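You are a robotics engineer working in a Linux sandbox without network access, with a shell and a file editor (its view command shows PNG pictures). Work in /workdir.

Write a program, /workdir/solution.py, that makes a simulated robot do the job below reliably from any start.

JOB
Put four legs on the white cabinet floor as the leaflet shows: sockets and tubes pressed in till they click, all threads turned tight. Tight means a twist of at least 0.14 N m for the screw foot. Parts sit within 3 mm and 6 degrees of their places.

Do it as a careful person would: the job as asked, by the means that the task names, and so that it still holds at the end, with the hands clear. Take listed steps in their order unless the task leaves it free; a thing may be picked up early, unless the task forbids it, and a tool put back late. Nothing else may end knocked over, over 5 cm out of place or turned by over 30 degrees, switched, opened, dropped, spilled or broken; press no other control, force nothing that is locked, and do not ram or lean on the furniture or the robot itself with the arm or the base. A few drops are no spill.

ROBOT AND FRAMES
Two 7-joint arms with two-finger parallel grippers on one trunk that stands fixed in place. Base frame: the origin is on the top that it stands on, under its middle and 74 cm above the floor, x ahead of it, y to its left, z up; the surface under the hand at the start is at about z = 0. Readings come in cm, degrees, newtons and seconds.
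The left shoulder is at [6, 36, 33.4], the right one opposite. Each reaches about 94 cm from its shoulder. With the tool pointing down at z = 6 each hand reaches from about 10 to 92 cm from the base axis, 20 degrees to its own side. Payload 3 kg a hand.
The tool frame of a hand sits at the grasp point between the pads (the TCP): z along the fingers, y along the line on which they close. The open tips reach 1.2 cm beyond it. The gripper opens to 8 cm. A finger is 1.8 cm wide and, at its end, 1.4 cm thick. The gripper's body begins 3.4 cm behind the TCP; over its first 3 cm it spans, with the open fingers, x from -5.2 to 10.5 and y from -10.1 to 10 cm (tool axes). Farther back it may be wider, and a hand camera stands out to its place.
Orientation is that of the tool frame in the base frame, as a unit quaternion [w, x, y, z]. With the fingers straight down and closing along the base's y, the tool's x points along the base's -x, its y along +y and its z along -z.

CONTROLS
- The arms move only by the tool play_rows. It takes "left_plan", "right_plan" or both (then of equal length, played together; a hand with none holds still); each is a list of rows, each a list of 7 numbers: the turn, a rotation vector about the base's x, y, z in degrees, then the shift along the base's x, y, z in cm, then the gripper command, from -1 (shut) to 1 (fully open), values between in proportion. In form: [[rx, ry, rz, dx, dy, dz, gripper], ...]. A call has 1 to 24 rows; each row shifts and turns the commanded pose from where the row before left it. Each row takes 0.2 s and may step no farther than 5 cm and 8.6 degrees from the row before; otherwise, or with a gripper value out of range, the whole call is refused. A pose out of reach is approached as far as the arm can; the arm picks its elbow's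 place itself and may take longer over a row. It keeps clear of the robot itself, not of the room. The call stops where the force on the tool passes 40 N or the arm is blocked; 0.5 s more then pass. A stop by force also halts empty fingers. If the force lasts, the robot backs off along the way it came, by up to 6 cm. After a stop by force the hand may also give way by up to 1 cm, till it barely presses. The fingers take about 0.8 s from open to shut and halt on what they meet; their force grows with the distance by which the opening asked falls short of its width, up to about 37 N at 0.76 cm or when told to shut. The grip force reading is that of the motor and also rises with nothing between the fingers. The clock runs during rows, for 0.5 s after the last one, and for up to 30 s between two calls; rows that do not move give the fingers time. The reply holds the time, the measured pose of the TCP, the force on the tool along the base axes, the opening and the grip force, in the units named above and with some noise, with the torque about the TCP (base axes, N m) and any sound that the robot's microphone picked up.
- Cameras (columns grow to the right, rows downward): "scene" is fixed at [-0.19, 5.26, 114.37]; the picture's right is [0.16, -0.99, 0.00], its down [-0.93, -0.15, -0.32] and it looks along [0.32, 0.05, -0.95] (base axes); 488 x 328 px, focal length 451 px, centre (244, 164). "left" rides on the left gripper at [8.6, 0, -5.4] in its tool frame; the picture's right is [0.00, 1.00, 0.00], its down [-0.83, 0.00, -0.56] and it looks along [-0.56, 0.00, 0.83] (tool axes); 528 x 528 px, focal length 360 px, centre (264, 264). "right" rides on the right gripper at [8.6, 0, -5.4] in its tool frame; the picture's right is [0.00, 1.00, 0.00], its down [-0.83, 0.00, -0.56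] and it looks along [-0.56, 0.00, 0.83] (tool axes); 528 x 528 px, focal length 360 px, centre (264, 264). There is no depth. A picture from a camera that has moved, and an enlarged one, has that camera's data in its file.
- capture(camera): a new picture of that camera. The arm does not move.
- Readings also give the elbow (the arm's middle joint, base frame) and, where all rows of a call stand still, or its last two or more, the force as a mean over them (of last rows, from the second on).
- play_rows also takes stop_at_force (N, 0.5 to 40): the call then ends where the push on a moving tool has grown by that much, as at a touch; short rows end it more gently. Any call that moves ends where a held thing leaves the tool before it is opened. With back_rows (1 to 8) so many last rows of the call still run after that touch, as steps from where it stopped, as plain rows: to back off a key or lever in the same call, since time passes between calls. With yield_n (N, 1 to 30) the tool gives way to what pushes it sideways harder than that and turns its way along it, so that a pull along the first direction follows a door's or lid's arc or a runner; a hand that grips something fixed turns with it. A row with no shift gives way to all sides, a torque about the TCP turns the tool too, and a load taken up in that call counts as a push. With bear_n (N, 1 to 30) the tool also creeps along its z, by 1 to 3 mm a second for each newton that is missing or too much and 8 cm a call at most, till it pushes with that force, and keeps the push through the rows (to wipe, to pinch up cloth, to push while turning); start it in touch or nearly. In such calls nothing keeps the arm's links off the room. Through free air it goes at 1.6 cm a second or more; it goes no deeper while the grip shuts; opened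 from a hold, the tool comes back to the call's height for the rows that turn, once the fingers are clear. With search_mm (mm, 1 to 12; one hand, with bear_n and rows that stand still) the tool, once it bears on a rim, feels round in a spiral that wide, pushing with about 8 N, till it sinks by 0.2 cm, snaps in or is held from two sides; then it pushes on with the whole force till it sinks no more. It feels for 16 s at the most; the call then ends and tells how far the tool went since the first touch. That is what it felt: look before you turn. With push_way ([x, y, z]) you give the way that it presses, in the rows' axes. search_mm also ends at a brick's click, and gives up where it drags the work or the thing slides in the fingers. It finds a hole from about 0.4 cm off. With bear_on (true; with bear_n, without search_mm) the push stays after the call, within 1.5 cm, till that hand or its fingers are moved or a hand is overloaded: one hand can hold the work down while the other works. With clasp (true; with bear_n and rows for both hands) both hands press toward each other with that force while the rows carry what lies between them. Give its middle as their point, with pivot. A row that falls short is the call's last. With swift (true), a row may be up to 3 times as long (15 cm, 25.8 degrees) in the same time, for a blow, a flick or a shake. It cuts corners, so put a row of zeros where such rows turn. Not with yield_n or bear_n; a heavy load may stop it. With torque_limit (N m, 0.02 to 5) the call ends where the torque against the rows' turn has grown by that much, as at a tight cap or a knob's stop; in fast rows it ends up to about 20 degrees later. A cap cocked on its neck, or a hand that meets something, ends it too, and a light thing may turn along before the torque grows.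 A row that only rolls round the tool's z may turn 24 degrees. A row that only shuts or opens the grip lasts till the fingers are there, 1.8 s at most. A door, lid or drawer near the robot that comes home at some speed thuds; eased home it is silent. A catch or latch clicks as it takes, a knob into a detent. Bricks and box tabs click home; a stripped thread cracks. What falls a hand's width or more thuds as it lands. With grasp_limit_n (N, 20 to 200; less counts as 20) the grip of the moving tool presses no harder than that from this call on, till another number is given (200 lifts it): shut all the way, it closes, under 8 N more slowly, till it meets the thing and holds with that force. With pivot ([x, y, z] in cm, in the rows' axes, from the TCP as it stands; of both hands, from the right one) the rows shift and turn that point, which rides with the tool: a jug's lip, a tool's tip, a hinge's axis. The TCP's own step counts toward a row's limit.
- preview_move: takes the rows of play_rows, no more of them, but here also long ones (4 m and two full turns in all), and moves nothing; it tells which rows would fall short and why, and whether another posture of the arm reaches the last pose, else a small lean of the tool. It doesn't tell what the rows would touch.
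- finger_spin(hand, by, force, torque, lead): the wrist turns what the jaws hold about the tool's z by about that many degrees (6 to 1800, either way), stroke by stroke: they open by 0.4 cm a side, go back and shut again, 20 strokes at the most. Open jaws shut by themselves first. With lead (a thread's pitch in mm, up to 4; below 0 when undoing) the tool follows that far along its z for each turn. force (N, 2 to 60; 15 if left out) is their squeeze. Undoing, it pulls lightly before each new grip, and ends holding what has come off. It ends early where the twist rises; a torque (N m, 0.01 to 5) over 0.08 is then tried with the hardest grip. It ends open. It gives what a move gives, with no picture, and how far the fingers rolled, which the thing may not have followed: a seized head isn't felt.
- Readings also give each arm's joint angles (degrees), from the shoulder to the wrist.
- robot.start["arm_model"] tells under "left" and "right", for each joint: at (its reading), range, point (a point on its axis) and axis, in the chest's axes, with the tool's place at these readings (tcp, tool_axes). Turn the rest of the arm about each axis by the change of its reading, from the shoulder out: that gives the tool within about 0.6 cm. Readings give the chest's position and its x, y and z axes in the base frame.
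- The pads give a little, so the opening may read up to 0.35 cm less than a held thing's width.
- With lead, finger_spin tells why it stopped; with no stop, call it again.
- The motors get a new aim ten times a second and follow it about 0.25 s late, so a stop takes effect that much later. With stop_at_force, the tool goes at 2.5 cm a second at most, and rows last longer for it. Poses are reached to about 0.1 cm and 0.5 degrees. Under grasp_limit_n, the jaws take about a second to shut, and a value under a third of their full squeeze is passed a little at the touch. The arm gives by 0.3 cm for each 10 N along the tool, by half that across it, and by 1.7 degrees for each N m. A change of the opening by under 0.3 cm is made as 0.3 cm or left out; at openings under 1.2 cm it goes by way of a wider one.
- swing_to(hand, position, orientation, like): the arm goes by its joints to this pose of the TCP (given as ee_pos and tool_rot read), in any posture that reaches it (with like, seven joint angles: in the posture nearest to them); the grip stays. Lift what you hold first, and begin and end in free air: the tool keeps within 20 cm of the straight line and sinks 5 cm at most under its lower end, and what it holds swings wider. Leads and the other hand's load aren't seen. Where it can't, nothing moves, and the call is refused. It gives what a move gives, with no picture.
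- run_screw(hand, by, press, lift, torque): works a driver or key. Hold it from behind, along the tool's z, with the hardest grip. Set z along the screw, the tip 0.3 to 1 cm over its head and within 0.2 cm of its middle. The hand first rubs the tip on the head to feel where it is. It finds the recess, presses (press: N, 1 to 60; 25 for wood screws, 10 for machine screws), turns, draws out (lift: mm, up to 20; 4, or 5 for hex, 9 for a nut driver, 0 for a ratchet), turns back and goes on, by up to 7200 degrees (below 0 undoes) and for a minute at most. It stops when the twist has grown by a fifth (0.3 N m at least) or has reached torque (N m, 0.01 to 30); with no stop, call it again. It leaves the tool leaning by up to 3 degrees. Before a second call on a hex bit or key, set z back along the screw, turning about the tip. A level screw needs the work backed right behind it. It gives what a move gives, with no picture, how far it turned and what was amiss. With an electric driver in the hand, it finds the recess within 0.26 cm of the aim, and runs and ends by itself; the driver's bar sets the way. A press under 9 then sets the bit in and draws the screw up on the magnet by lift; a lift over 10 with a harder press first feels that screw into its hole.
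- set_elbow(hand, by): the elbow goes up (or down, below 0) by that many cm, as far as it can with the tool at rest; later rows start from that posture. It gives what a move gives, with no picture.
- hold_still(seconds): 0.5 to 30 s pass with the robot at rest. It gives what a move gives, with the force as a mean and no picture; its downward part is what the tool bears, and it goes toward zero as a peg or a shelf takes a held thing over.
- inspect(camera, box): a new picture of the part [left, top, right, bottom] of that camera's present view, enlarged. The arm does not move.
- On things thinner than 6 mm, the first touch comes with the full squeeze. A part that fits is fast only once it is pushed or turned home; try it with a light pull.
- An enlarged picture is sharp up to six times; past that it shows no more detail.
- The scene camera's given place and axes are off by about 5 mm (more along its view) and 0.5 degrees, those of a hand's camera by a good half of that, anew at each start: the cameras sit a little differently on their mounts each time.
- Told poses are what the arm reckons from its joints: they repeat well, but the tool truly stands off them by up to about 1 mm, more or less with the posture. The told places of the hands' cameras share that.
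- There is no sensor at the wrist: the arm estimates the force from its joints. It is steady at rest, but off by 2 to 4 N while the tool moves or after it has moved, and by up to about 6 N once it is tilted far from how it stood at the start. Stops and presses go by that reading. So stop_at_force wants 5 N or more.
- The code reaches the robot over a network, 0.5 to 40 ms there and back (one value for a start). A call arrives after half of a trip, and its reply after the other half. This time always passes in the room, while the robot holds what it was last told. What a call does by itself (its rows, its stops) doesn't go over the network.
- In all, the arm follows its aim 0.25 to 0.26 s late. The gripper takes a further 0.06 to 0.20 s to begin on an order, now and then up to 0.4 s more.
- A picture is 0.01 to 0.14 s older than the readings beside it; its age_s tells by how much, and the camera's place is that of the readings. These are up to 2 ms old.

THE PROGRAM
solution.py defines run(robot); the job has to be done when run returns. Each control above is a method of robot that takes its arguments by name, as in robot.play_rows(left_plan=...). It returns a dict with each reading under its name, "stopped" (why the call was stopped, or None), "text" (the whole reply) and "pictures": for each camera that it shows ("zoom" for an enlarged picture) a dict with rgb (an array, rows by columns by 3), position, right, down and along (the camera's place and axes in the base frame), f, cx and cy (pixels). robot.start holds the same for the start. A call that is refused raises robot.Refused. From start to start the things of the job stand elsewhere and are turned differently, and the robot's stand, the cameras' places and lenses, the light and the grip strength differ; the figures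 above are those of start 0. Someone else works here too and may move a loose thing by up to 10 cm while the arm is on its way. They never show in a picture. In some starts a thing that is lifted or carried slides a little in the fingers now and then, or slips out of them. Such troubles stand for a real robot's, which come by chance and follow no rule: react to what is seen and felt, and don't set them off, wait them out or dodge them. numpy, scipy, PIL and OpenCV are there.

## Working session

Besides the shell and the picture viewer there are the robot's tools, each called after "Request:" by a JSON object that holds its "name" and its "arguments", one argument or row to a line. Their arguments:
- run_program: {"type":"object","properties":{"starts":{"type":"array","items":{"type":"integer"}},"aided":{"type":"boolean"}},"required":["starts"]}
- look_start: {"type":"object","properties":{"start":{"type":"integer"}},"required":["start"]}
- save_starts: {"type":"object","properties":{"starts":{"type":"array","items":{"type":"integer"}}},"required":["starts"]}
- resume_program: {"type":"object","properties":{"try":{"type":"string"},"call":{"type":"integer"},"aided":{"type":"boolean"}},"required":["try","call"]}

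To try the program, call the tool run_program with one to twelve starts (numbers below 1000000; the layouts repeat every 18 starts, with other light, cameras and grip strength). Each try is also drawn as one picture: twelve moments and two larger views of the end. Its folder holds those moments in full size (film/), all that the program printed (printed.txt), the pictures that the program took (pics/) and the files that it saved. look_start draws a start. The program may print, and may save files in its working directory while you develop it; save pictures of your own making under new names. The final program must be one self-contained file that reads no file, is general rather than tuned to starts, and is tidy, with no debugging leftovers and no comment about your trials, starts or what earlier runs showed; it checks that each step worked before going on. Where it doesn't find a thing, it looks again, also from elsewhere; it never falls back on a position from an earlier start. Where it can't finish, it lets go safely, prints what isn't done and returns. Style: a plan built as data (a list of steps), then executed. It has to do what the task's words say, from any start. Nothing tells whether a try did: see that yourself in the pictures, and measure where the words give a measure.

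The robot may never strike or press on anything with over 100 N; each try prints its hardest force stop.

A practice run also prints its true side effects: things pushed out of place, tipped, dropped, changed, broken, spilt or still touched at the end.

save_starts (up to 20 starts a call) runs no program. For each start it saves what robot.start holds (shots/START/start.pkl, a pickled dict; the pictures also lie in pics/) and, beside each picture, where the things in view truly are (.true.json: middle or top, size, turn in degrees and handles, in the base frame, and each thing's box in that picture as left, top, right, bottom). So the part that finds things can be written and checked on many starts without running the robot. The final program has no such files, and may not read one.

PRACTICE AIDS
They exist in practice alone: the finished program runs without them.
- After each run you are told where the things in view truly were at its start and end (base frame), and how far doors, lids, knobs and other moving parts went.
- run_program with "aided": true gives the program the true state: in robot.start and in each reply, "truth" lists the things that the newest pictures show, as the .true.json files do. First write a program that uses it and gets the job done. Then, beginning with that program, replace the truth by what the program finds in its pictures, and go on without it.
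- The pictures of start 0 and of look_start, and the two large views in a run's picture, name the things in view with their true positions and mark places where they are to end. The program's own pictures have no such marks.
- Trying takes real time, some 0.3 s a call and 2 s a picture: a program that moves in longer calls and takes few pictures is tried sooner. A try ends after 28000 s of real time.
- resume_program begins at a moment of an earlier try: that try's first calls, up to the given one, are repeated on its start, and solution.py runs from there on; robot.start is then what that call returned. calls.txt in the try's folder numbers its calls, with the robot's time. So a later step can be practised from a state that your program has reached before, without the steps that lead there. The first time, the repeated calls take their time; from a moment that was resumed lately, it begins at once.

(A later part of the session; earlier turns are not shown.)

```bash
cd /workdir && cat src/d_arm.py src/e_sight.py
```

```text
class Arm:
    """One arm with its hand and camera: its latest readings and its plain moves."""

    def __init__(self, robot, name):
        self.robot, self.name = robot, name
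        self.chain = Chain(robot.start['arm_model'][name], np.array(robot.start['chest position']))
        self.base = base_solids(self.chain.shoulder)
        self.camera_error = np.eye(4)
        self.white = None       # the colour that its camera gives to the floor
        self.grip = 1.0
        self.load = None        # the part in the fingers
        self.hold = None        # its pose in the tool frame
        self.gripped = None     # the same as it was grasped, or as it was after its last slide
        self.sounds = []
        self.trail = []         # postures that it has swung through
        self.refused = []       # postures that it would not swing to
        self.read(robot.start)

    def read(self, reply):
        w, x, y, z = reply[self.name + '_tool_rot']
        self.tool = pose(reply[self.name + '_ee_pos'], Rotation.from_quat([x, y, z, w]).as_matrix())
        self.joints = np.array(reply[self.name + '_joint angles'])
        self.force = np.array(reply[self.name + '_ft_force'])
        self.opening = reply[self.name + '_opening']
        self.sounds += [line for line in reply.get('text', '').splitlines() if line.startswith('heard')]
        if self.load:
            self.load.pose = self.tool @ self.hold
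        return reply

    def call(self, control, **arguments):
        try:
            return self.read(getattr(self.robot, control)(**arguments))
        except self.robot.Refused as refusal:
            raise Setback(f'the {self.name} arm refused to move: {refusal}') from None

    def play(self, steps, **options):
        """Play rows of a turn and a shift each; tell why they stopped, if they did."""
        rows = [[*map(float, step), float(self.grip)] for step in steps]
        for first in range(0, len(rows), 24):
            options[self.name + '_plan'] = rows[first:first + 24]
            stopped = self.call('play_rows', **options)['stopped']
            if stopped:
                return stopped
        return None

    def move(self, goal, pace=2.0, stop_at_force=15):
        """Go straight to a pose, by so many cm a row, unless something is in the way."""
        shift, rotation = difference(self.tool, goal)
        count = int(max(np.linalg.norm(shift) / pace, np.linalg.norm(rotation) / 6)) + 1
        step = np.concatenate([rotation, shift]) / count
        return self.play([step] * count, stop_at_force=stop_at_force)

    def is_at(self, goal, within=0.4):
        shift, rotation = difference(self.tool, goal)
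        return np.linalg.norm(shift) < within and np.linalg.norm(rotation) < 8 * within

    def settle_at(self, goal, within=0.04):
        """Work off what friction in the joints has left of a move."""
        for _ in range(3):
            if self.is_at(goal, within) or self.move(goal):
                break

    def open_to(self, width):
        self.grip = np.clip(width / 4 - 1, -1, 1)
        self.play(np.zeros((1, 6)))

    def swing(self, joints):
        """Go to a posture by the joints, unless the arm refuses that way."""
        goal = self.chain.forward(joints)[0]
        x, y, z, w = Rotation.from_matrix(goal[:3, :3]).as_quat().tolist()
        try:
            reply = self.robot.swing_to(hand=self.name, position=goal[:3, 3].tolist(),
                                        orientation=[w, x, y, z], like=joints.tolist())
        except self.robot.Refused:
            return False
        self.trail.append(self.joints)
        self.read(reply)
        self.check_load()
        if not self.is_at(goal, 1.5):
            raise Setback(f'the {self.name} arm was stopped on its way: {reply["stopped"]}')
        return True

    def hop_to(self, posture):
        """Swing along a line in joint space, in hops that bulge too little for the arm to seek
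        its own way. The answer tells whether the arm has kept to that line up to its end."""
        for _ in range(20):
            line = np.linspace(self.joints, posture, 25)
            places = self.chain.forward(line)[0][:, :3, 3]
            ends = [end for end in (24, 18, 13, 9, 6, 3) if is_direct(places[:end + 1])] or [1]
            reach = next((end for end in ends if self.swing(line[end])), None)
            if not reach or np.abs(self.joints - line[reach]).max() > 20:
                self.refused.append(line[reach or ends[-1]])
                break
            if reach == 24:
                return True
        return False

    def check_load(self):
        if self.load and self.opening < EMPTY_OPENING:
            lost, self.load = self.load, None
            raise Setback(f'the {lost.kind.name} slipped out of the fingers')

    def hand_points(self):
        """Points on the hand and on its load, in the tool frame."""
        load = [place_points(self.hold, self.load.kind.points)] if self.load else []
        return np.concatenate([PALM, finger_points(self.opening), *load])

    def bulk(self, joints):
        """Centres and radii of balls that cover the links and the hand."""
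        tool, centres, radii = self.chain.balls(joints)
        return (np.concatenate([centres, place_points(tool, HAND_BALLS[:, :3])]),
                np.concatenate([radii, HAND_BALLS[:, 3]]))


# --------------------------------------------------------------------------------------------
# Moving without touching anything
# --------------------------------------------------------------------------------------------

BOUNDS = [box((-200, 200), (-200, -88), (0, 200)), box((100, 200), (-200, 200), (0, 200)),
          box((-200, -38), (-200, 200), (0, 200))]
TRAVEL_MARGIN = 2.0
WAYS_OUT = 4 * unit(np.array([way for way in itertools.product((-1, 0, 1), repeat=3) if any(way)]))
PARKED = np.array([0.0, -32, 0, 105, 0, 75, 0])


class Workspace:
    """All that stands on the table, and the ways through it."""

    def __init__(self, robot):
        self.arms = [Arm(robot, name) for name in ('left', 'right')]
        self.floor = None       # the floor's pose, once it has been found
        self.bench = TABLE
        self.furniture = []     # floor, board, holders and leaflet
        self.leaflet = []
        self.screen = None      # it stands along the bench's left edge
        self.parts = []
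        self.misses = []        # tool poses at which a grasp has failed
        self.random = np.random.default_rng(0)

    def other(self, arm):
        return self.arms[arm is self.arms[0]]

    def loose(self, kinds=KINDS):
        return [part for part in self.parts if part.kind in kinds and not part.fitted]

    def things(self, but=None):
        loads = [but] + [arm.load for arm in self.arms]
        return self.furniture + [solid for part in self.parts if part not in loads
                                 for solid in part.solids()]

    def obstacles(self, but=None):
        bases = [solid for arm in self.arms for solid in arm.base]
        return [TABLE, self.screen, *BOUNDS, *CAMERA_POST, *bases, *self.things(but)]

    def body_room(self, arm, joints, other_joints=PARKED, swinging=True):
        """How much more room the links have, and the hand beside the robot, than they need.

        The robot's own guard stops a few cm short of its body, and swings keep off the post.
        """
        other = self.other(arm)
        tool, centres, radii = arm.chain.balls(joints)
        hand, other_arm = place_points(tool, HAND_OUTLINE), other.bulk(other_joints)
        (links, sizes), (wrist, girths), trunk, limb = (
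            (centres[..., span, :], radii[span])
            for span in (Chain.MOVING, Chain.WRIST, Chain.TRUNK, Chain.LIMB))
        gaps = [clearance(self.obstacles(), links, reach=10) - sizes - 1,
                clearance(arm.base + other.base, links, reach=12) - sizes - 3.2,
                clearance(arm.base, hand, reach=6) - 3,
                clearance(other.base, hand, reach=7) - 4.4,
                ball_gaps(links, *other_arm) - sizes - 3.2,
                ball_gaps(hand, *other_arm) - 4.6,
                ball_gaps(hand, *limb) - 4,
                ball_gaps(wrist, *trunk) - girths - 3.2]
        if swinging:
            gaps += [clearance(CAMERA_POST, links, reach=12) - sizes - 3.3,
                     clearance(CAMERA_POST, hand, reach=6) - 3]
        if swinging and arm.refused:
            gaps.append(np.abs(joints[..., None, :] - arm.refused).max(-1) / 4 - 2)
        return np.min([gap.min(-1) for gap in gaps], axis=0)

    def travel_room(self, arm, joints):
        """The spare room of the hand and of the body, for swinging through each posture."""
        hand = place_points(arm.chain.forward(joints)[0], arm.hand_points())
        return np.stack([clearance(self.obstacles(), hand).min(-1) - TRAVEL_MARGIN,
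                         self.body_room(arm, joints, self.other(arm).joints)], -1)

    @staticmethod
    def strain(arm, joints):
        """A cost for postures near a joint's end, stretched, bent back, wrung or with a low elbow."""
        tight = np.maximum(0, 1 - arm.chain.margin(joints) / 25)
        _, lean, upper_twist, bend, lower_twist, wrist, _ = np.moveaxis(joints, -1, 0)
        elbow_height = arm.chain.forward(joints)[1][..., 3, 2]
        beyond = [(55 - bend) / 12, (-45 - lean) / 8, (np.abs(upper_twist) - 85) / 20,
                  (np.abs(lower_twist) - 110) / 30, -wrist / 20, (50 - elbow_height) / 25]
        return 3 * np.sum(tight ** 2, -1) + np.maximum(beyond, 0).sum(0)

    def best_posture(self, arm, tools, costs=0.0, onward=()):
        """The cheapest way to reach one of the tool poses and to go straight on from there.

        Each entry of `onward` holds, for each tool pose, a pose to go to from it. The answer
        is the cost, the index of the pose, and the postures at it and at each onward pose.
        """
        if not len(tools):
            return None
        joints, which = arm.chain.postures(tools, step=8.0 if len(tools) < 30 else 16.0)
        away = np.abs(joints - arm.joints)
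        total = (np.broadcast_to(costs, len(tools))[which] + self.strain(arm, joints)
                 + (away.max(1) + away.mean(1)) / 250)
        order = np.argsort(total)[:640]
        for batch in np.split(order, [40, 160]):
            room = self.body_room(arm, joints[batch]) if len(batch) else batch
            batch, room = batch[room > 0][:40], room[room > 0][:40]
            if not len(batch):
                continue
            stops, cost = [joints[batch]], total[batch]
            for goals in onward:
                path, miss = arm.chain.follow(stops[0], goals[which[batch]])
                fine = (miss < 0.1) & (arm.chain.margin(path).min((1, 2)) > 4)
                on_the_way = self.body_room(arm, path[:, 1::2], swinging=False).min(1)
                room = np.minimum(room, np.where(fine, on_the_way, -1))
                cost = cost + (self.strain(arm, path).max(1) / 2
                               + np.abs(path[:, -1] - stops[0]).max(1) / 60)
                stops.append(path[:, -1])
            cost = np.where(room > 0, cost + np.maximum(0, 2 - room) / 1.5, np.inf)
            best = np.argmin(cost)
            if np.isfinite(cost[best]):
                return cost[best], which[batch[best]], [stop[best] for stop in stops]
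        return None

    def free_stretch(self, arm, start, end, least):
        """The postures from a start toward an end, as far as they are free."""
        line = np.linspace(start, end, int(np.abs(end - start).max() / 2) + 3)
        free = np.all(self.travel_room(arm, line) >= least, axis=1)
        return line[:np.argmin(np.append(free, False))]

    def shortest_way(self, arm, nodes, least):
        """The shortest free path from the first posture to the second by way of the others."""
        places = arm.chain.forward(nodes)[0][:, :3, 3]
        lengths, free = cdist(nodes, nodes) + 2 * cdist(places, places) + 25, set()
        while True:
            distance, before = dijkstra(lengths, indices=0, return_predecessors=True)
            if np.isinf(distance[1]):
                return None
            path = [1]
            while path[0]:
                path.insert(0, before[path[0]])
            for a, b in set(zip(path, path[1:])) - free:
                if not np.array_equal(self.free_stretch(arm, nodes[a], nodes[b], least)[-1:], nodes[[b]]):
                    lengths[a, b] = lengths[b, a] = 0
                    break
                free.add((a, b))
            else:
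                return nodes[path[1:]]

    def explore(self, arm, ends, least):
        """Grow a tree of free moves from each end; give the postures by which they join."""
        trees = [[[end]] for end in ends]
        for attempt in range(1200):
            trees.reverse()
            target = ends[attempt // 2 % 2] + self.random.normal(size=7) * (25 + attempt / 10)
            target = np.clip(target, arm.chain.low + 5, arm.chain.high - 5)
            branches = []
            for tree in trees:
                nearest = tree[np.argmin(cdist([target], [branch[-1] for branch in tree]))]
                stretch = self.free_stretch(arm, nearest[-1], target, least)
                if len(stretch) < 3:
                    break
                if branches and np.array_equal(stretch[-1], target):
                    return np.array(branches[0][1:] + nearest[1:])
                target = stretch[min(len(stretch) - 2, 20)]
                tree.append(nearest + [target])
                branches.append(tree[-1])
        return np.zeros((0, 7))

    def route(self, arm, goal):
        """Postures that lead to the goal: straight, over the top, or wherever there is a way."""
        chain, ends = arm.chain, np.array([arm.joints, goal])
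        least = np.minimum(0, self.travel_room(arm, ends).min(0) - 0.2)
        tools = chain.forward(ends)[0]
        raised = [chain.follow(ends, shifted(tools, height * UP))[0][:, -1] for height in (6, 14, 26)]
        nodes = np.clip(np.vstack(raised + arm.trail[-8:]), chain.low + 5, chain.high - 5)
        nodes = np.concatenate([ends, nodes[np.all(self.travel_room(arm, nodes) >= least, axis=1)]])
        for _ in range(3):
            way = self.shortest_way(arm, nodes, least)
            if way is not None:
                return way
            nodes = np.concatenate([nodes, self.explore(arm, ends, np.minimum(0, least + 0.15))])
        raise Setback(f'no free way was found for the {arm.name} arm')

    def ease(self, arm):
        """While the arm is too cramped to swing, shift the hand toward where it has more room."""
        for _ in range(4):
            now = self.travel_room(arm, arm.joints)
            if now[1] > -0.2:
                break
            goals = shifted(arm.tool, WAYS_OUT)
            path, miss = arm.chain.follow(np.tile(arm.joints, (len(goals), 1)), goals)
            hand, body = self.travel_room(arm, path).T
            fine = ((miss < 0.1) & (arm.chain.margin(path[:, -1]).min(1) > 2)
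                    & (hand.min(0) > min(0, now[0] - 0.2)) & (body[-1] > now[1]))
            if not fine.any():
                break
            arm.move(goals[np.argmax(np.where(fine, body[-1], -np.inf))])

    def travel(self, arm, goal):
        """Swing to a posture, by another way if the arm refuses one."""
        if goal is not PARKED:
            self.park(self.other(arm))
        for _ in range(4):
            self.ease(arm)
            if all(arm.hop_to(posture) for posture in self.route(arm, goal)):
                return
        raise Setback(f'the {arm.name} arm refused the ways that were planned')

    def aim_camera(self, arm, eyes, target, costs=0.0, rolls=np.arange(0.0, 360, 30)):
        """Bring the hand's camera to one of some places, looking at the target, if it can be."""
        upright = frame_from(target - eyes, X + 0.1 * Y)[:, None, :, [1, 2, 0]]
        tools = pose(eyes[:, None], upright @ turn(UP, rolls)) @ np.linalg.inv(CAMERA_MOUNT)
        costs = np.repeat(np.broadcast_to(costs, len(eyes)), len(rolls))
        tools = tools.reshape(-1, 4, 4)
        free = clearance(self.obstacles(), place_points(tools, arm.hand_points())).min(1) > 3
        found = self.best_posture(arm, tools[free], costs[free])
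        if found:
            self.travel(arm, found[2][0])
        return bool(found)

    def park(self, arm):
        """Hold the hand high up at the arm's own side, where it waits while the other works."""
        if np.abs(arm.joints - PARKED).max() > 10:
            self.travel(arm, PARKED)


def screen_at(y):
    return box((-200, 200), (y, 200), (0, 200))


def is_direct(places):
    chord = np.linspace(places[0], places[-1], len(places))
    return (np.linalg.norm(places - chord, axis=1).max() < 12
            and places[:, 2].min() > min(places[0, 2], places[-1, 2]) - 3)


# --------------------------------------------------------------------------------------------
# Pictures
# --------------------------------------------------------------------------------------------

class View:
    """A picture from a hand's camera, with what of the robot stood before it."""

    def __init__(self, picture, arm, other):
        axes = np.array([picture[name] for name in ('right', 'down', 'along')], float).T
        self.arm, self.tool = arm, arm.tool
        self.told = pose(picture['position'], Rotation.from_matrix(axes).as_matrix())
        self.focal, self.centre = picture['f'], np.array([picture['cx'], picture['cy']]) - 0.5
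        self.rgb = np.asarray(picture['rgb'], np.float32)
        self.fingers = [solid.moved(arm.tool) for solid in finger_solids(arm.opening)]
        own = [values[Chain.LIMB] for values in arm.bulk(arm.joints)]
        self.links = [np.concatenate(pair) for pair in zip(own, other.bulk(other.joints))]
        self.bases = arm.base + other.base + CAMERA_POST[:2]
        self.colours = self.rating = self.filling = self.telling = None

    @property
    def pose(self):
        return self.told @ self.arm.camera_error

    @property
    def eye(self):
        return self.pose[:3, 3]

    def project(self, points):
        camera = self.pose
        local = (points - camera[:3, 3]) @ camera[:3, :3]
        return self.centre + self.focal * local[..., :2] / np.maximum(local[..., 2:], 0.5)

    def rays(self, pixels):
        local = np.concatenate([(pixels - self.centre) / self.focal, np.ones_like(pixels[..., :1])], -1)
        return local @ self.pose[:3, :3].T

    def spots(self, height, step):
        """Where the rays through every so many pixels meet a level plane."""
        rows, columns = (np.arange((step - 1) / 2, size, step) for size in self.rgb.shape[:2])
        rays = self.rays(np.stack(np.meshgrid(columns, rows), -1))
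        return self.eye + rays * (height - self.eye[2]) / np.minimum(rays[..., 2:], -1e-3)

    def shows(self, point, border=0):
        """Whether a point lies in the picture, with nothing of the robot before it."""
        pixel = self.project(point)
        return (np.all((pixel > border) & (pixel < self.rgb.shape[1::-1] - np.array(border)))
                and not self.blocked(point[None])[0])

    def blocked(self, points, solids=()):
        """Whether the robot or one of some solids stands before each point."""
        centres, radii = self.links
        along = unit(points - self.eye) @ (centres - self.eye).T
        in_line = np.sum((centres - self.eye) ** 2, 1) - along ** 2 < radii ** 2
        nearer = (along > 0) & (along < np.linalg.norm(points - self.eye, axis=1)[:, None])
        return (in_line & nearer).any(1) | hidden(points, self.eye, [*self.fingers, *self.bases, *solids])

    def rate_pixels(self, floor, bench=TABLE, leaflet=()):
        """Rate each pixel: 1 on a part, -1 on what parts lie on, 0 where there is no telling.

        The parts are grey or black. Bench, board and holders are warm or green, though less
        so where sunlight bleaches them. On the white floor, a part is what is dark.
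        """
        self.colours = cv2.GaussianBlur(self.rgb / self.arm.white, (0, 0), 0.7)
        smooth = cv2.GaussianBlur(self.colours, (0, 0), 0.8)
        light = smooth.mean(2)
        red, green, blue = np.log(smooth + 0.045).transpose(2, 0, 1)
        warmth = red - blue + np.maximum(green - (red + blue) / 2, 0)
        rating = ((np.interp(light, [0.2, 0.55, 0.85, 1.1], [0.2, 0.11, 0, -0.04]) - warmth)
                  / np.interp(light, [0.2, 0.85], [0.1, 0.05]))
        level = (self.spots(FLOOR_HEIGHT, 1) - floor[:3, 3]) @ floor[:3, :2]
        on_floor = (np.abs(level) < FLOOR.half[:2]).all(2)
        rating[on_floor] = (0.68 - light[on_floor]) / 0.18
        spots = self.spots(0, 4)
        points = spots.reshape(-1, 3)
        unclear = (bench.distance(points) > 0.01) | self.blocked(points, leaflet)
        unclear = cv2.dilate(unclear.reshape(spots.shape[:2]).astype(np.float32), np.ones((3, 3)))
        self.telling = 1 - cv2.resize(unclear, rating.shape[::-1])
        self.rating = np.clip(rating, -1, 1).astype(np.float32) * self.telling
        # Light from the ground tints a part's hollows, so dark gaps in a part count as filled.
        gap = np.ones((int(1.5 * self.focal / self.eye[2]) * 2 + 1,) * 2)
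        closed = cv2.morphologyEx(cv2.medianBlur(self.rating, 3), cv2.MORPH_CLOSE, gap)
        self.filling = np.where((light < 0.33) & (red - green < 0.12), closed * self.telling, self.rating)


def hidden(points, eye, solids):
    """Whether one of some solids stands between each point and an eye."""
    result = np.zeros(len(points), bool)
    if len(points):
        middle = points.mean(0)
        way, offsets = eye - middle, np.array([solid.pose[:3, 3] for solid in solids]) - middle
        aside = offsets - np.clip(offsets @ way / (way @ way), 0, 1)[:, None] * way
        gaps = np.linalg.norm(aside, axis=1) - np.linalg.norm([solid.half for solid in solids], axis=1)
        for index in np.flatnonzero(gaps < np.linalg.norm(points - middle, axis=1).max()):
            result |= solids[index].blocks(points, eye)
    return result


def sample(image, pixels, outside=0.0):
    """The values of an image between its pixels."""
    flat = pixels.reshape(-1, 2).astype(np.float32)
    grid = np.resize(flat, (len(flat) // 1024 + 1, 1024, 2))
    values = cv2.remap(image, grid, None, cv2.INTER_LINEAR, borderValue=(outside,) * 4)
    return values.reshape(-1, *image.shape[2:])[:len(flat)].reshape(pixels.shape[:-1] + image.shape[2:])


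def level_grid(xs, ys, height, spacing):
    return np.stack(np.meshgrid(np.arange(*xs, spacing), np.arange(*ys, spacing), [height],
                                indexing='ij'), -1)[:, :, 0]


# --------------------------------------------------------------------------------------------
# Finding the floor, and how the cameras sit on the hands
# --------------------------------------------------------------------------------------------

def find_floor(view):
    """The floor's pose from the pattern of dark holes in a white face, or None."""
    grid = level_grid(view.eye[0] + np.array([-40, 40]), view.eye[1] + np.array([-40, 40]), FLOOR_HEIGHT, 0.2)
    flat = sample(view.rgb[..., 2].copy(), view.project(grid))
    around = cv2.morphologyEx(flat, cv2.MORPH_CLOSE, np.ones((9, 9)))
    dark = (flat < 0.6 * around) & (around > 0.5 * np.percentile(flat, 90))
    _, _, stats, middles = cv2.connectedComponentsWithStats(dark.astype(np.uint8))
    round_enough = (stats[:, 2:4].max(1) <= 7) & (stats[:, 4] >= 7)
    spots = grid[0, 0] + 0.2 * np.pad(middles[round_enough, ::-1], ((0, 0), (0, 1)))
    best, most = None, 5
    for first, second in zip(*np.nonzero(np.abs(cdist(spots, spots) - 23) < 0.7)):
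        rotation = frame_from(np.cross(spots[second] - spots[first], UP), spots[second] - spots[first])
        for hole in HOLES[HOLES[:, 1] < 0] if rotation[0, 0] > 0 else ():
            floor = pose(spots[first] - rotation @ hole, rotation)
            count = np.sum(cdist(place_points(floor, HOLES), spots).min(1) < 0.6)
            if count > most:
                best, most = floor, count
    return best


def find_holes(view, floor, reach):
    """Those holes that a view shows plainly near where they are expected, and their pixels."""
    patch = level_grid(*[(-0.7 - reach, 0.71 + reach)] * 2, 0, 0.05)
    holes, pixels = [], []
    for hole in HOLES:
        grid = place_points(floor, hole + patch)
        flat = sample(view.rgb[..., 2].copy(), view.project(grid))
        white = np.percentile(flat, 65) + 1
        darkness = np.clip((0.8 - flat / white) / 0.3, 0, 1)
        _, labels, stats, _ = cv2.connectedComponentsWithStats((darkness > 0).astype(np.uint8))
        for label, (left, top, width, height, area) in enumerate(stats):
            inside = 0 < left < len(flat) - width and 0 < top < len(flat) - height
            plain = 0.7 < area * 0.05 ** 2 / (np.pi * HOLE_RADIUS ** 2) < 1.9 and abs(width - height) < 4
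            if label and inside and plain and white > 60:
                weights = darkness * (labels == label)
                holes.append(hole)
                pixels.append(view.project(np.tensordot(weights, grid, 2) / weights.sum()))
                break
    return np.reshape(holes, (-1, 3)), np.reshape(pixels, (-1, 2))


def calibrate(views, floor):
    """Fit the floor's pose and the cameras' errors to the holes; give the pose and the misfit."""
    arms = list(dict.fromkeys(view.arm for view in views))
    doubt = np.tile([0.3] * 3 + [np.radians(0.35)] * 3, len(arms))

    def misfit(values):
        for arm, six in zip(arms, values[3:].reshape(-1, 6)):
            arm.camera_error = nudge(six)
        fitted = floor @ nudge(np.array([*values[:2], 0, 0, 0, values[2]]))
        return fitted, np.concatenate([(view.project(place_points(fitted, holes)) - pixels).ravel()
                                       for view, (holes, pixels) in zip(views, seen)])

    for reach in (0.9, 0.4):
        seen = [find_holes(view, floor, reach) for view in views]
        result = least_squares(lambda values: np.append(misfit(values)[1] / 0.6, values[3:] / doubt),
                               np.zeros(3 + len(doubt)), loss='soft_l1')
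        floor, errors = misfit(result.x)
    return floor, errors


def white_of(views, floor):
    """The colour that the floor's face has in some views."""
    points = place_points(floor, level_grid((-12, 12.1), (-15, 15.1), 0, 3).reshape(-1, 3))
    colours = np.concatenate([sample(view.rgb, view.project(points))[~view.blocked(points)]
                              for view in views])
    return np.median(colours[colours.min(1) > 0], axis=0)


# --------------------------------------------------------------------------------------------
# Finding the leaflet and the edges of the bench
# --------------------------------------------------------------------------------------------

def find_leaflet(views, floor):
    """The leaflet's solids, from where the border of its near side stands out brightest."""
    sheet = LEAFLET.solids[0]
    foot = np.array([(0, y, -1) for y in np.linspace(-0.9, 0.9, 10)])
    ends = np.array([(0, y, z) for y in (-1, 1) for z in np.linspace(-0.9, 0, 6)])
    border = place_points(sheet.pose, np.concatenate([foot, ends]) * sheet.half)
    outward = np.concatenate([np.tile(-X, (len(foot), 1)), ends * Y])
    blues = [np.where(view.telling > 0.5, np.log(view.colours[..., 2] + 0.05), np.nan) for view in views]
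    best = floor @ pose((BOARD.high[0] + 16, 0, -FLOOR_HEIGHT))
    for step, counts in ((1.5, (5, 16, 8)), (0.4, (4, 4, 4))):
        x, y, yaw = (grid.ravel() for grid in np.meshgrid(*[np.arange(-n, n + 1) * step for n in counts]))
        tried = best @ pose(np.stack([x, y, 0 * x], 1), turn(UP, 2 * yaw))
        score = 0
        for view, blue in zip(views, blues):
            inside, outside = (sample(blue, view.project(place_points(tried, border + way * outward)), np.nan)
                               for way in (-step, step))
            score = score + np.nansum(np.clip(inside - outside, -0.5, 1), axis=1)
        best = tried[np.argmax(score)]
    return [solid.moved(best) for solid in LEAFLET.solids]


def find_bench(views, floor):
    """The bench top: it ends where, beyond the board, its warm colour gives way to the room's."""
    grid = level_grid((-80, 80), (-80, 80), -FLOOR_HEIGHT, 0.5)
    pixels = [view.project(place_points(floor, grid)) for view in views]
    rating = sum(sample(view.rating, where) for view, where in zip(views, pixels))
    telling = sum(sample(view.telling, where) for view, where in zip(views, pixels))
    places, spans = grid[:, 0, 0], []
    for axis in (0, 1):
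        along = np.abs(places) < BOARD.half[1 - axis] + 8
        total, count = (np.compress(along, values, 1 - axis).sum(1 - axis) for values in (rating, telling))
        rise = np.convolve(total / (count + 10), np.repeat([1, 0, -1], [5, 1, 5]), 'same')
        spans.append([places[np.argmin(np.where(places < BOARD.low[axis] - 3, rise, 0))],
                      places[np.argmax(np.where(places > BOARD.high[axis] + 3, rise, 0))]])
    return box(*spans, (-50, -FLOOR_HEIGHT)).moved(floor)
```

```bash
cd /workdir && cat src/f_parts.py src/g_grasps.py
```

```text
# --------------------------------------------------------------------------------------------
# Finding the parts
# --------------------------------------------------------------------------------------------

VOXEL = 0.5
LOOSE_DOUBT = np.array([1.0, 1.0, 1.0, 0.25, 0.25, 0.25])   # cm and radians


def visible_edges(kind, eye):
    """Points on the edges that an eye can see, each with its edge's direction and its outside."""
    found = []
    for points, normals in kind.edges:
        facing = np.sum((eye - points) * normals, axis=2)
        for level, way in ((-1, 1), (0, -1))[:len(points)]:
            end_on = way * (eye[2] - points[level, 0, 2]) > 0
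            seen = end_on | (facing[level] > 0) & (len(points) > 1)
            ring, out = points[level, seen], normals[level, seen]
            found.append((ring, np.cross(UP, out), out + way * UP))
        for first in np.flatnonzero(facing[0] * np.roll(facing[0], -1) < 0) if len(points) > 2 else ():
            pair = [first, (first + 1) % facing.shape[1]]
            shares = np.abs(facing[0, pair[::-1]]) / np.abs(facing[0, pair]).sum()
            line, out = shares @ points[1:-1, pair], shares @ normals[1:-1, pair]
            found.append((line, np.tile(UP, (len(line), 1)), out))
    points, along, outside = (np.concatenate(column) for column in zip(*found))
    seen = ~hidden(points, eye, kind.solids + kind.ribs)
    if kind.bore and eye[2] > (top := kind.mouths[0][1]):
        at_top = points + (eye - points) * (top - points[:, 2:]) / (eye[2] - points[:, 2:])
        seen |= np.linalg.norm([points[:, :2], at_top[:, :2]], axis=2).max(0) < kind.bore + 0.01
    return points[seen], along[seen], outside[seen]


class Outline:
    """The edges of a part as one view should show them."""

    def __init__(self, part, view, occluders):
        self.view = view
        eye = (view.eye - part.middle) @ part.pose[:3, :3]
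        points, along, outside = visible_edges(part.kind, eye)
        across = unit(np.cross(along, points - eye))
        across *= np.sign(np.sum(across * outside, 1, keepdims=True))
        placed = place_points(part.pose, points)
        pixels = view.project(placed)
        seen = (np.all((pixels > 3) & (pixels < np.array(view.rgb.shape[1::-1]) - 4), axis=1)
                & ~view.blocked(placed, occluders))
        self.points, self.across = points[seen], across[seen]
        self.lengths = EDGE_SPACING * np.linalg.norm(np.cross(along, unit(points - eye)), axis=1)[seen]
        beyond = eye + 2 * (self.points + 0.15 * self.across - eye)
        self.outer = ~hidden(beyond, eye, part.kind.solids)
        self.scale = view.focal / np.linalg.norm(eye)       # pixels to a cm

    def match(self, where, reach):
        """Seek each edge across its direction.

        The answer holds the normal of the plane through the eye and the edge that was found,
        how plain that edge is, how far off it lies, and whether it parts a part from ground.
        """
        view, points = self.view, place_points(where, self.points)
        across = self.across @ where[:3, :3].T
        pixels = view.project(points)
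        ways = unit(view.project(points + 0.05 * across) - pixels)
        pixel = max(1.0, self.scale / 25)
        count = int(np.ceil(2 * max(reach * self.scale / pixel, 1.5))) + 1
        offsets = pixel / 2 * np.arange(-count - 3, count + 4)
        lines = pixels[:, None] + offsets[:, None] * ways[:, None]
        colours, rating = sample(view.colours, lines), sample(view.rating, lines)
        contrast = (np.linalg.norm(colours[:, 4:-2] - colours[:, 2:-4], axis=2)
                    / np.sqrt(colours[:, 3:-3].mean(2) + 0.03))
        parting = np.clip((rating[:, :-6] - rating[:, 6:]) / 2, 0, 1) * self.outer[:, None]
        strength = (np.minimum(contrast, 0.3) + 0.3 * contrast) * (0.3 + parting) + 0.08 * parting
        offsets = offsets[3:-3]
        peaks = (strength[:, 1:-1] >= strength[:, :-2]) & (strength[:, 1:-1] > strength[:, 2:])
        liked = peaks * strength[:, 1:-1] * np.exp(-(offsets[1:-1] / offsets[-1]) ** 2)
        best, rows = np.argmax(liked, axis=1) + 1, np.arange(len(points))
        before, top, after = (strength[rows, best + step] for step in (-1, 0, 1))
        found = offsets[best] + pixel / 4 * np.clip((after - before) / (2 * top - before - after + 1e-6), -1, 1)
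        edge = pixels + found[:, None] * ways
        planes = unit(np.cross(view.rays(edge), view.rays(edge + ways[:, ::-1] * [1, -1])))
        plain = np.clip(top / 0.1 - 0.15, 0, 1) * peaks[rows, best - 1] * np.where(self.outer, 1, 0.5)
        return planes, plain, found / self.scale, parting[rows, best]


def fit(part, views, occluders, doubt=LOOSE_DOUBT, axes=np.eye(3), reaches=(0.8, 0.4, 0.2),
        by_colour=1.0):
    """The pose that lays a part's edges on those in the views, and how well it does (0 to 1).

    The doubt tells how far the present pose may be off, along and about the given axes. A round
    part keeps its turn about its own axis. The colour of the ground counts by the given share.
    """
    fitted, change = Part(part.kind, part.pose), np.zeros(6)
    occluders = [solid for solid in occluders if solid.distance(part.middle) < 14]
    for reach in reaches:
        outlines = [Outline(fitted, view, occluders) for view in views]
        outlines = [outline for outline in outlines if len(outline.points) > 10]
        if not outlines:
            return part.pose, 0.0
        for _ in range(3):
            spin = np.append(np.zeros(3), 1000 * part.kind.round * fitted.pose[:3, 2] @ axes)
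            rows, gaps = [np.diag(1 / doubt), [spin]], [change / doubt, [0]]
            for outline in outlines:
                planes, plain, off, _ = outline.match(fitted.pose, reach)
                points = place_points(fitted.pose, outline.points)
                noise = np.hypot(1 / outline.scale, 0.04)
                weights = np.sqrt(plain / 4 / (1 + (off / max(noise, reach / 3)) ** 2)) / noise
                levers = np.cross(points - fitted.middle, planes)
                rows.append(weights[:, None] * np.concatenate([planes @ axes, levers @ axes], 1))
                gaps.append(weights * np.sum(planes * (points - outline.view.eye), 1))
            step = -np.linalg.lstsq(np.concatenate(rows), np.concatenate(gaps))[0]
            change += step
            turned = Rotation.from_rotvec(axes @ step[3:]).as_matrix() @ fitted.pose[:3, :3]
            fitted.pose = pose(fitted.middle + axes @ step[:3], turned)
    return fitted.pose, agreement(fitted.pose, outlines, by_colour)


def agreement(where, outlines, by_colour):
    """The share of a part's outer edge that the views bear out, with a bonus for inner edges."""
    support = total = 0
    for outline in outlines:
        _, plain, off, parting = outline.match(where, 0.2)
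        pixels = outline.view.project(place_points(where, outline.points - 0.3 * outline.across))
        telling, inside = (sample(image, pixels) * by_colour
                           for image in (outline.view.telling, outline.view.filling))
        found = plain * np.exp(-(off / np.hypot(1.3 / outline.scale, 0.08)) ** 2)
        weights = outline.scale * outline.lengths * (1 - 0.7 * outline.outer * (by_colour - telling))
        outer = found * (1 - 0.6 * telling * (1 - parting)) + np.minimum(inside, 0) / 2
        support += weights @ np.where(outline.outer, outer, found - 0.06)
        total += weights @ outline.outer
    return support / (total + 30)


def unrest(part, furniture):
    """How far a part is from lying on something: afloat, or sunk into the bench or the board."""
    points = place_points(part.pose, part.kind.points)
    bulk = place_points(part.pose, np.concatenate([solid.rims(1.0) for solid in part.kind.solids[:2]]))
    return max(clearance([TABLE, *furniture], points).min(), -clearance([TABLE, *furniture[:2]], bulk).min())


def grounded(part, furniture):
    """A part's pose, put right down on the bench or the board if it all but lies there."""
    gap = clearance([TABLE, *furniture[:2]], place_points(part.pose, part.kind.points)).min()
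    return shifted(part.pose, -gap * UP) if abs(gap) < 0.25 else part.pose


def resting_rotations(kind, tilt):
    """The ways in which a part may be turned while it lies at some tilt, flat or propped up."""
    yaws = turn(UP, np.arange(0.0, 360, 15))
    if tilt % 180 == 0:
        return yaws[:1 if kind.round else 12] @ turn(X, tilt)
    spins = [0.0] if kind.round or tilt > 45 else [0.0, 60.0, 120.0]
    return (yaws[:, None] @ turn(X, tilt) @ turn(UP, spins)).reshape(-1, 3, 3)


def footprint(kind, rotation):
    """Voxels that a part fills, as many beside it that it leaves free, and its middle's height."""
    solids = [solid.moved(pose(rotation=rotation)) for solid in kind.solids]
    lowest = (kind.points @ rotation[2]).min()
    steps = np.array(list(itertools.product(range(-11, 12), range(-11, 12), range(1, 17))))
    gaps = clearance(solids, steps * VOXEL + lowest * UP, reach=2).reshape(23, 23, 16)
    nearest, level = gaps.min(2).ravel(), gaps.argmin(2).ravel()
    columns = steps.reshape(-1, 16, 3)[np.arange(len(level)), level]
    filled = steps[np.abs(gaps.ravel() + 0.1) < 0.22]
    free = columns[np.abs(nearest - 0.75) < 0.25]
    return [rows[np.linspace(0, len(rows) - 1, 48).astype(int)] for rows in (filled, free)], -lowest


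@functools.cache
def footprints(kind):
    """For each way of resting: its tilt, rotation, voxels, and the height of the part's middle."""
    rows = [(tilt, rotation, *footprint(kind, rotation))
            for tilt in kind.rests for rotation in resting_rotations(kind, tilt)]
    return [np.array(column) for column in zip(*rows)]


def carve(views, grid):
    """How surely each voxel is filled (-1 to 1): what two views look past is empty."""
    lowest = np.ones((2,) + grid.shape[:-1], np.float32)
    count = np.zeros(grid.shape[:-1], np.float32)
    for view in views:
        pixels = view.project(grid)
        telling = sample(view.telling, pixels)
        rating = sample(view.filling, pixels) + 1 - telling
        lowest = np.minimum(lowest, [rating, np.maximum(rating, lowest[0])])
        count += telling
    surely = np.where(count > 2.5, lowest.mean(0), lowest[0])
    return np.minimum(surely, np.clip(count - 0.9, -0.3, 1))


def guesses(views, kinds, xs, ys):
    """Rough poses of parts that would fill what the views leave uncarved, the likeliest first."""
    rim = 11 * VOXEL
    plan = level_grid(xs + np.array([-rim, rim]), ys + np.array([-rim, rim]), 0, VOXEL).astype(np.float32)
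    grid = plan[:, :, None] + (np.arange(24)[:, None] * VOXEL * UP).astype(np.float32)
    filled = carve(views, grid)
    solid_enough = cv2.blur(filled, (3, 3))[..., 2:14].max(2) > 0.3
    seeds = np.argwhere(solid_enough[11:-11, 11:-11]) + 11
    levels = np.round(np.array([0, FLOOR_HEIGHT + BOARD.high[2], FLOOR_HEIGHT]) / VOXEL).astype(int)
    seeds = np.array([(*seed, level) for seed in seeds for level in levels], int).reshape(-1, 3)
    strides = np.array(filled.strides) // filled.itemsize
    places, found = grid[tuple(seeds.T)], []
    for kind in kinds if len(seeds) else ():
        tilts, rotations, voxels, heights = footprints(kind)
        scores = np.array([filled.ravel()[(seeds @ strides)[:, None, None] + shape @ strides].mean(2)
                           @ [0.6, -0.4] for shape in voxels])
        while (best := scores.max()) > 0.35:
            near = np.linalg.norm((places - places[np.argmax(scores.max(0))])[:, :2], axis=1) < 3
            for tilt in np.repeat(kind.rests, 2):
                shape, seed = np.unravel_index(np.argmax(scores * np.outer(tilts == tilt, near)), scores.shape)
                if tilts[shape] == tilt and near[seed] and scores[shape, seed] > best - 0.35:
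                    where = pose(places[seed] + heights[shape] * UP, rotations[shape])
                    found.append((scores[shape, seed], Part(kind, where)))
                scores[np.ix_((tilts == tilt) & alike(kind, rotations, rotations[shape]), near)] = 0
            scores[:, near] = 0
    return [part for score, part in found if not any(
        rival > score + 0.35 and np.linalg.norm(other.middle - part.middle) < 3.5 for rival, other in found)]


def alike(kind, rotations, other, within=33):
    """Whether a part looks much the same when turned in these ways as in another."""
    long_side = angle_between(rotations[..., 0], other[:, 0])
    return ((angle_between(rotations[..., 2], other[:, 2]) < within)
            & (kind.round | (np.minimum(long_side, 180 - long_side) < within)))


def overlap(part, other):
    """Whether two parts claim the same room, other than by standing one in the other."""
    apart = np.abs(part.middle - other.middle)
    if apart.max() > 10 or other.fitted and apart[:2].max() < 0.7 and apart[2] > 3:
        return False
    cores = [place_points(one.pose, one.kind.points * 0.6) for one in (part, other)]
    return min(clearance(other.solids(), cores[0]).min(), clearance(part.solids(), cores[1]).min()) < 0


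def find_parts(views, kinds, xs, ys, furniture, known=(), expected=()):
    """The parts that the views show within a rectangle, apart from some that are known."""
    occluders = furniture + [solid for part in known for solid in part.solids()]

    def refine(part, **options):
        showing = sorted((view for view in views if view.shows(part.middle)),
                         key=lambda view: np.linalg.norm(view.eye - part.middle))
        part.pose, quality = fit(part, showing[:4], occluders, **options)
        part.quality = quality - 0.3 * max(0, unrest(part, occluders) - 0.3)

    rough = [guess for guess in guesses(views, kinds, xs, ys) + [Part(part.kind, part.pose) for part in expected]
             if not any(np.linalg.norm(guess.middle - part.middle) < 2 for part in known)]
    for part in rough:
        refine(part, reaches=(0.8,))
    rough = [part for part in rough if not any(
        other.quality > part.quality + 0.3 and np.linalg.norm(other.middle - part.middle) < 3 for other in rough)]
    for part in rough:
        refine(part, reaches=(0.5, 0.25))
    found = []
    for part in sorted(rough, key=lambda part: -part.quality):
        if part.quality > 0.25 and not any(overlap(part, other) for other in [*found, *known]):
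            found.append(part)
    return found


# --------------------------------------------------------------------------------------------
# Choosing how to take a part and how to put it down
# --------------------------------------------------------------------------------------------

STAND_OFF = 7.0     # the hand comes and goes along its fingers from this far
LIFT = 7.0
SHOVE = 7.0
LET_GO = 1.6        # how much wider than a part the fingers open to let it go
LEAST_ROOM, AMPLE_ROOM = 0.15, 0.8
SPINS = np.arange(0.0, 360, 15)


@dataclass
class Grasp:
    """One way for an arm to take a part."""
    arm: Arm
    part: Part
    tool: np.ndarray        # the tool's pose in the part's frame as the fingers shut
    hold: np.ndarray        # the part's pose in the tool frame once they have shut
    width: float
    opening: float
    posture: np.ndarray     # the joints at the stand-off
    cost: float
    fitting: bool           # the part can go straight to its place; else it is laid down anew
    stroke: np.ndarray = None   # if the fingers are shut, the shift by which they shove the part


def backed_off(tools, distance):
    return shifted(tools, -distance * tools[..., :3, 2])


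def hand_room(solids, tools, openings):
    """Room round the fingers at each tool pose; the palm is to keep further off than they."""
    room, openings = np.full(len(tools), AMPLE_ROOM), np.broadcast_to(openings, len(tools))
    if len(tools):
        room = clearance(solids, place_points(tools, finger_points(openings)), reach=2).min(-1)
    free = room > 0
    if free.any():
        palm = clearance(solids, place_points(tools[free], PALM), reach=3).min(-1)
        room[free] = np.minimum(room[free], palm / 1.5 - 0.2)
    return room


def slant_cost(directions):
    return (angle_between(directions, -UP) / 55) ** 2


def approach_cost(solids, tools, openings):
    """A cost for coming in to each tool pose at a slant or through a tight gap."""
    openings, room = np.broadcast_to(openings, len(tools)), np.full(len(tools), AMPLE_ROOM)
    for back, spare in ((0, 0), (1.2, 0), (2.6, 0), (4.5, 0), (STAND_OFF, 0.7)):
        free = room > LEAST_ROOM
        gaps = hand_room(solids, backed_off(tools[free], back), openings[free])
        room[free] = np.minimum(room[free], gaps - spare)
    return np.where(room > LEAST_ROOM, 6 * (AMPLE_ROOM - room) ** 2 + slant_cost(tools[:, :3, 2]), np.inf)


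def repeat_cost(space, tools):
    """A cost for tool poses that have been tried in vain before."""
    return sum(3 * (np.linalg.norm((tools - miss)[:, :3] * [4, 0, 4, 1], axis=(1, 2)) < 2.5)
               for miss in space.misses)


@functools.cache
def grips_on(kind):
    """Tool poses in a part's frame that put the pads on either side of its axis, or on its ends.

    With each come the hold that it gives, its width and cost, and a number that it shares
    with the grips that give the same hold. Where there is no room to reach well past the axis,
    the ends of the pads will do.
    """
    found = []
    for (width, x, z, cost), (short, extra), pitch in itertools.product(
            kind.grips, ((0, 0), (0.5, 1.5), (0.9, 5)), np.arange(-165.0, 181, 15)):
        if short and not 40 < abs(pitch) < 140:
            continue
        rotations = tool_rotation(SPINS, pitch)
        tools = pose((x, 0, z) - (PAD_MIDDLE + short) * rotations[..., 2], rotations)
        first = len(found)
        for tool in tools[hand_room(kind.solids + kind.ribs, tools, width + 0.3) > 0.1]:
            found.append((tool, np.linalg.inv(tools[0] if kind.round else tool), width, cost + extra,
                          first if kind.round else len(found)))
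    for (width, z, radius), roll in itertools.product(kind.pinches, (90.0, -90.0)):
        rotations = tool_rotation(SPINS, 0.0, roll)
        tools = pose(z * UP - (PAD_MIDDLE + radius) * rotations[..., 2], rotations)
        for tool in tools[hand_room(kind.solids + kind.ribs, tools, width + 0.3) > 0.1]:
            found.append((tool, np.linalg.inv(tool), width, 3, len(found)))
    return [np.array(column) for column in zip(*found)]


def spun_level(part):
    """A round part's pose, turned about its own axis till its y lies level."""
    axis = part.pose[:3, 2]
    return pose(part.middle, frame_from(axis, X if abs(axis[2]) > 0.98 else UP)[:, [1, 2, 0]])


def homes(space, kind, leg):
    """The poses in which a part sits right in a leg."""
    return space.floor @ pose(leg + kind.seat * UP, turn(UP, SPINS if kind.round else [0.0, 180.0]))


def open_spots(space, arm, part):
    """A few level spots with room round them, well in from the bench's edges, and their costs."""
    board = space.furniture[1]
    spots = level_grid((15, 80), (-70, 70), -3, 3).reshape(-1, 3)
    from_edge, inland = board.distance(spots), -space.bench.distance(spots - 20 * UP)
    spots[:, 2] = np.where(from_edge < 0, board.high[2], 0)
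    others = [solid for solid in space.obstacles(but=part) if solid not in (TABLE, board)]
    room = clearance(others, spots + UP, reach=12)
    reach = np.linalg.norm((spots - arm.chain.shoulder)[:, :2], axis=1)
    costs = (np.abs(reach - 52) / 15 + (12 - room) / 4 + np.maximum(0, 8 - from_edge) / 8
             + np.linalg.norm(spots - part.middle, axis=1) / 80 + space.random.random(len(spots)) / 3)
    costs[(np.abs(from_edge) < 4.5) | (room < 5.5) | (inland < 10)] = np.inf
    chosen = []
    while len(chosen) < 3 and np.isfinite(costs.min()):
        chosen.append((spots[np.argmin(costs)], costs.min()))
        costs[np.linalg.norm(spots - chosen[-1][0], axis=1) < 8] = np.inf
    return chosen


def resting_places(space, arm, part):
    """Poses for laying a part down in the open, and their costs.

    It is best laid as nearly upright as may be, with room for a hand beyond its top.
    """
    kind, poses, costs = part.kind, [], []
    for (spot, cost), tilt in itertools.product(open_spots(space, arm, part), kind.rests[:-1]):
        for yaw, way in itertools.product(SPINS[::2], (1, -1) if tilt else (1,)):
            rotation = turn(UP, yaw) @ turn(Y if kind.round else X, way * tilt)
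            poses.append(pose(spot - (kind.points @ rotation[2]).min() * UP, rotation))
            costs.append(cost + tilt / 30)
    poses = np.reshape(poses, (-1, 4, 4))
    beyond = poses[:, :3, 3] + 14 * (poses[:, :3, 2] + UP)
    return poses, costs + (12 - clearance(space.obstacles(but=part), beyond, reach=12)) / 4


def plan_release(space, arm, part, hold, width, targets, costs=0.0):
    """The best way to bring a held part down onto one of some poses and to draw back from it.

    The answer is the cost, that pose, and the joints for waiting above it; or None.
    """
    tools = targets @ np.linalg.inv(hold)
    steep = tools[:, 2, 2] < 0.1
    costs = np.broadcast_to(costs, len(tools))[steep]
    targets, tools, solids = targets[steep], tools[steep], space.obstacles(but=part)
    costs = costs + approach_cost(solids, tools, width + LET_GO)
    above = shifted(tools, (part.kind.entry + 3.5) * UP)
    free = np.isfinite(costs)
    free[free] = hand_room(solids, above[free], width) > 1
    found = space.best_posture(arm, above[free], costs[free], [tools[free], backed_off(tools[free], STAND_OFF)])
    return found and (found[0], targets[free][found[1]], found[2][0])


def release_estimate(kind, holds, targets, costs):
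    """For each hold, about what it costs to put the part down with the palm above the ground."""
    costs = np.broadcast_to(costs, len(targets))
    order = np.argsort(costs)
    order = order[np.unique(np.round(targets[order, 2, :3], 2) + 0.0, axis=0, return_index=True)[1]]
    tools = pose(rotation=targets[order, None, :3, :3]) @ np.linalg.inv(holds)
    ground = (targets[order, 2, :3] @ kind.points.T).min(1)
    heights = (tools[..., 2, :3] @ PALM[::2].T).min(-1) + tools[..., 2, 3] - ground[:, None]
    return np.where((heights > 0.5) & (tools[..., 2, 2] < 0.1),
                    slant_cost(tools[..., :3, 2]) + costs[order, None], np.inf).min(0, initial=np.inf)


def plan_grasp(space, arm, part, targets, target_costs=0.0, skews=(0,), fitting=True):
    """The best grasp by which an arm can take a part and bring it to one of some poses, or None.

    A skewed grasp meets a lying tube askew and lets the fingers turn it square as they shut.
    For fitting, the fingers have to be clear of the end that goes in.
    """
    if part.kind.round:
        part.pose = spun_level(part)
    grips, holds, widths, costs, rows = grips_on(part.kind)
    onward = release_estimate(part.kind, holds, targets, target_costs)
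    usable = np.isfinite(onward) & (grips[:, :3, 2] @ part.pose[2, :3] < -0.2)
    if fitting:
        usable &= (widths == part.kind.grips[0][0]) & (costs < 5)
    which, skew, spare = (grid.ravel() for grid in np.meshgrid(np.flatnonzero(usable), skews, [2.2, 1.0]))
    tools = part.pose @ grips[which]
    tools[:, :3, :3] = turn(UP, skew) @ tools[:, :3, :3]
    openings = np.minimum((widths[which] + 1.8 * np.abs(np.sin(np.radians(skew)))) / np.cos(np.radians(skew)) + spare, 8)
    total = costs[which] + onward[which] + np.abs(skew) / 10 + approach_cost(space.obstacles(), tools, openings)
    total += repeat_cost(space, tools)
    free = np.isfinite(total)
    lifted = hand_room(space.obstacles(but=part), shifted(tools[free], LIFT / 2 * UP), widths[which[free]])
    total[free] += np.where(lifted > 0.3, 0, np.inf)
    best, tried = None, 0
    while tried < (4 if best else 24) and np.isfinite(total).any():
        tried += 1
        free = np.argsort(total)[:min(120, np.isfinite(total).sum())]
        found = space.best_posture(arm, backed_off(tools[free], STAND_OFF), total[free],
                                   [tools[free], shifted(tools[free], LIFT * UP)])
        if not found:
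            total[free] = np.inf
            continue
        index = free[found[1]]
        grip = which[index]
        total[rows[which] == rows[grip]] = np.inf
        release = plan_release(space, arm, part, holds[grip], widths[grip], targets, target_costs)
        cost = found[0] - onward[grip] + release[0] if release else np.inf
        if cost < (best.cost if best else np.inf):
            best = Grasp(arm, part, np.linalg.inv(part.pose) @ tools[index], holds[grip],
                         widths[grip], openings[index], found[2][0], cost, fitting)
    return best


def ways_into_the_open(space, part):
    """Level directions in which a part can slide to more room, their costs, and the ground's z."""
    points = place_points(part.pose, np.concatenate(
        [part.kind.points * [1, 1, share] for share in (1, 0.3, -0.3)]))
    ground, ways = points[:, 2].min(), turn(UP, SPINS) @ X
    others = [solid for solid in space.obstacles(but=part) if solid.high[2] > ground + 0.5]
    strokes = ways * np.linspace(0, SHOVE, 8)[:, None, None]
    gaps = clearance(others, points + strokes[:, :, None]).min(2)
    ends = part.middle + strokes[[0, -1]]
    before, after = clearance(others, ends, reach=5) + clearance(others, ends + 10 * UP, reach=14)
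    rolls_off = np.maximum(0, 5 + space.bench.distance(part.middle + 25 * ways - 20 * UP))
    good = (gaps.min(0) > np.minimum(gaps[0], 0) - 0.15) & (after > before)
    return ways[good], (14 - after / 2 + rolls_off / 2)[good], ground


def plan_shove(space, arm, part):
    """The best way for an arm to push a part into the open with its fingers shut, or None."""
    ways, costs, ground = ways_into_the_open(space, part)
    if not len(ways):
        return None
    which, aside, height, yaw, pitch = (grid.ravel() for grid in np.meshgrid(
        np.argsort(costs)[:10], (-2.5, 0, 2.5), (1.7, 2.6, 3.4), SPINS[::2], (-20.0, 0, 25, 45, 60)))
    ways, tips = ways[which], finger_points(0.0)[::2]
    tools = pose(part.middle * [1, 1, 0] + aside[:, None] * np.cross(UP, ways) - 9 * ways
                 + (ground + height)[:, None] * UP, tool_rotation(yaw, pitch))
    for _ in range(6):
        gaps = clearance(part.solids(), place_points(tools, tips)).min(1)
        tools = shifted(tools, (gaps[:, None] - 0.4) * ways)
    meets = clearance(part.solids(), place_points(shifted(tools, 2 * ways), tips)).min(1) < -0.35
    tools, strokes, total = tools[meets], SHOVE * ways[meets], (costs[which] + np.abs(aside) / 2)[meets]
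    total = total + approach_cost(space.obstacles(), tools, 0.0) + repeat_cost(space, tools)
    for share in (0.15, 0.35, 0.65, 1):
        free = np.isfinite(total)
        total[free] += approach_cost(space.obstacles(but=part), shifted(tools, share * strokes)[free], 0.0) / 4
    free = np.argsort(total)[:min(400, np.isfinite(total).sum())]
    tools, strokes, ends = tools[free], strokes[free], shifted(tools, strokes)[free]
    found = space.best_posture(arm, backed_off(tools, STAND_OFF), total[free],
                               [tools, ends, backed_off(ends, STAND_OFF)])
    return found and Grasp(arm, part, np.linalg.inv(part.pose) @ tools[found[1]], None, 0.0, 0.0,
                           found[2][0], found[0], False, strokes[found[1]])
```

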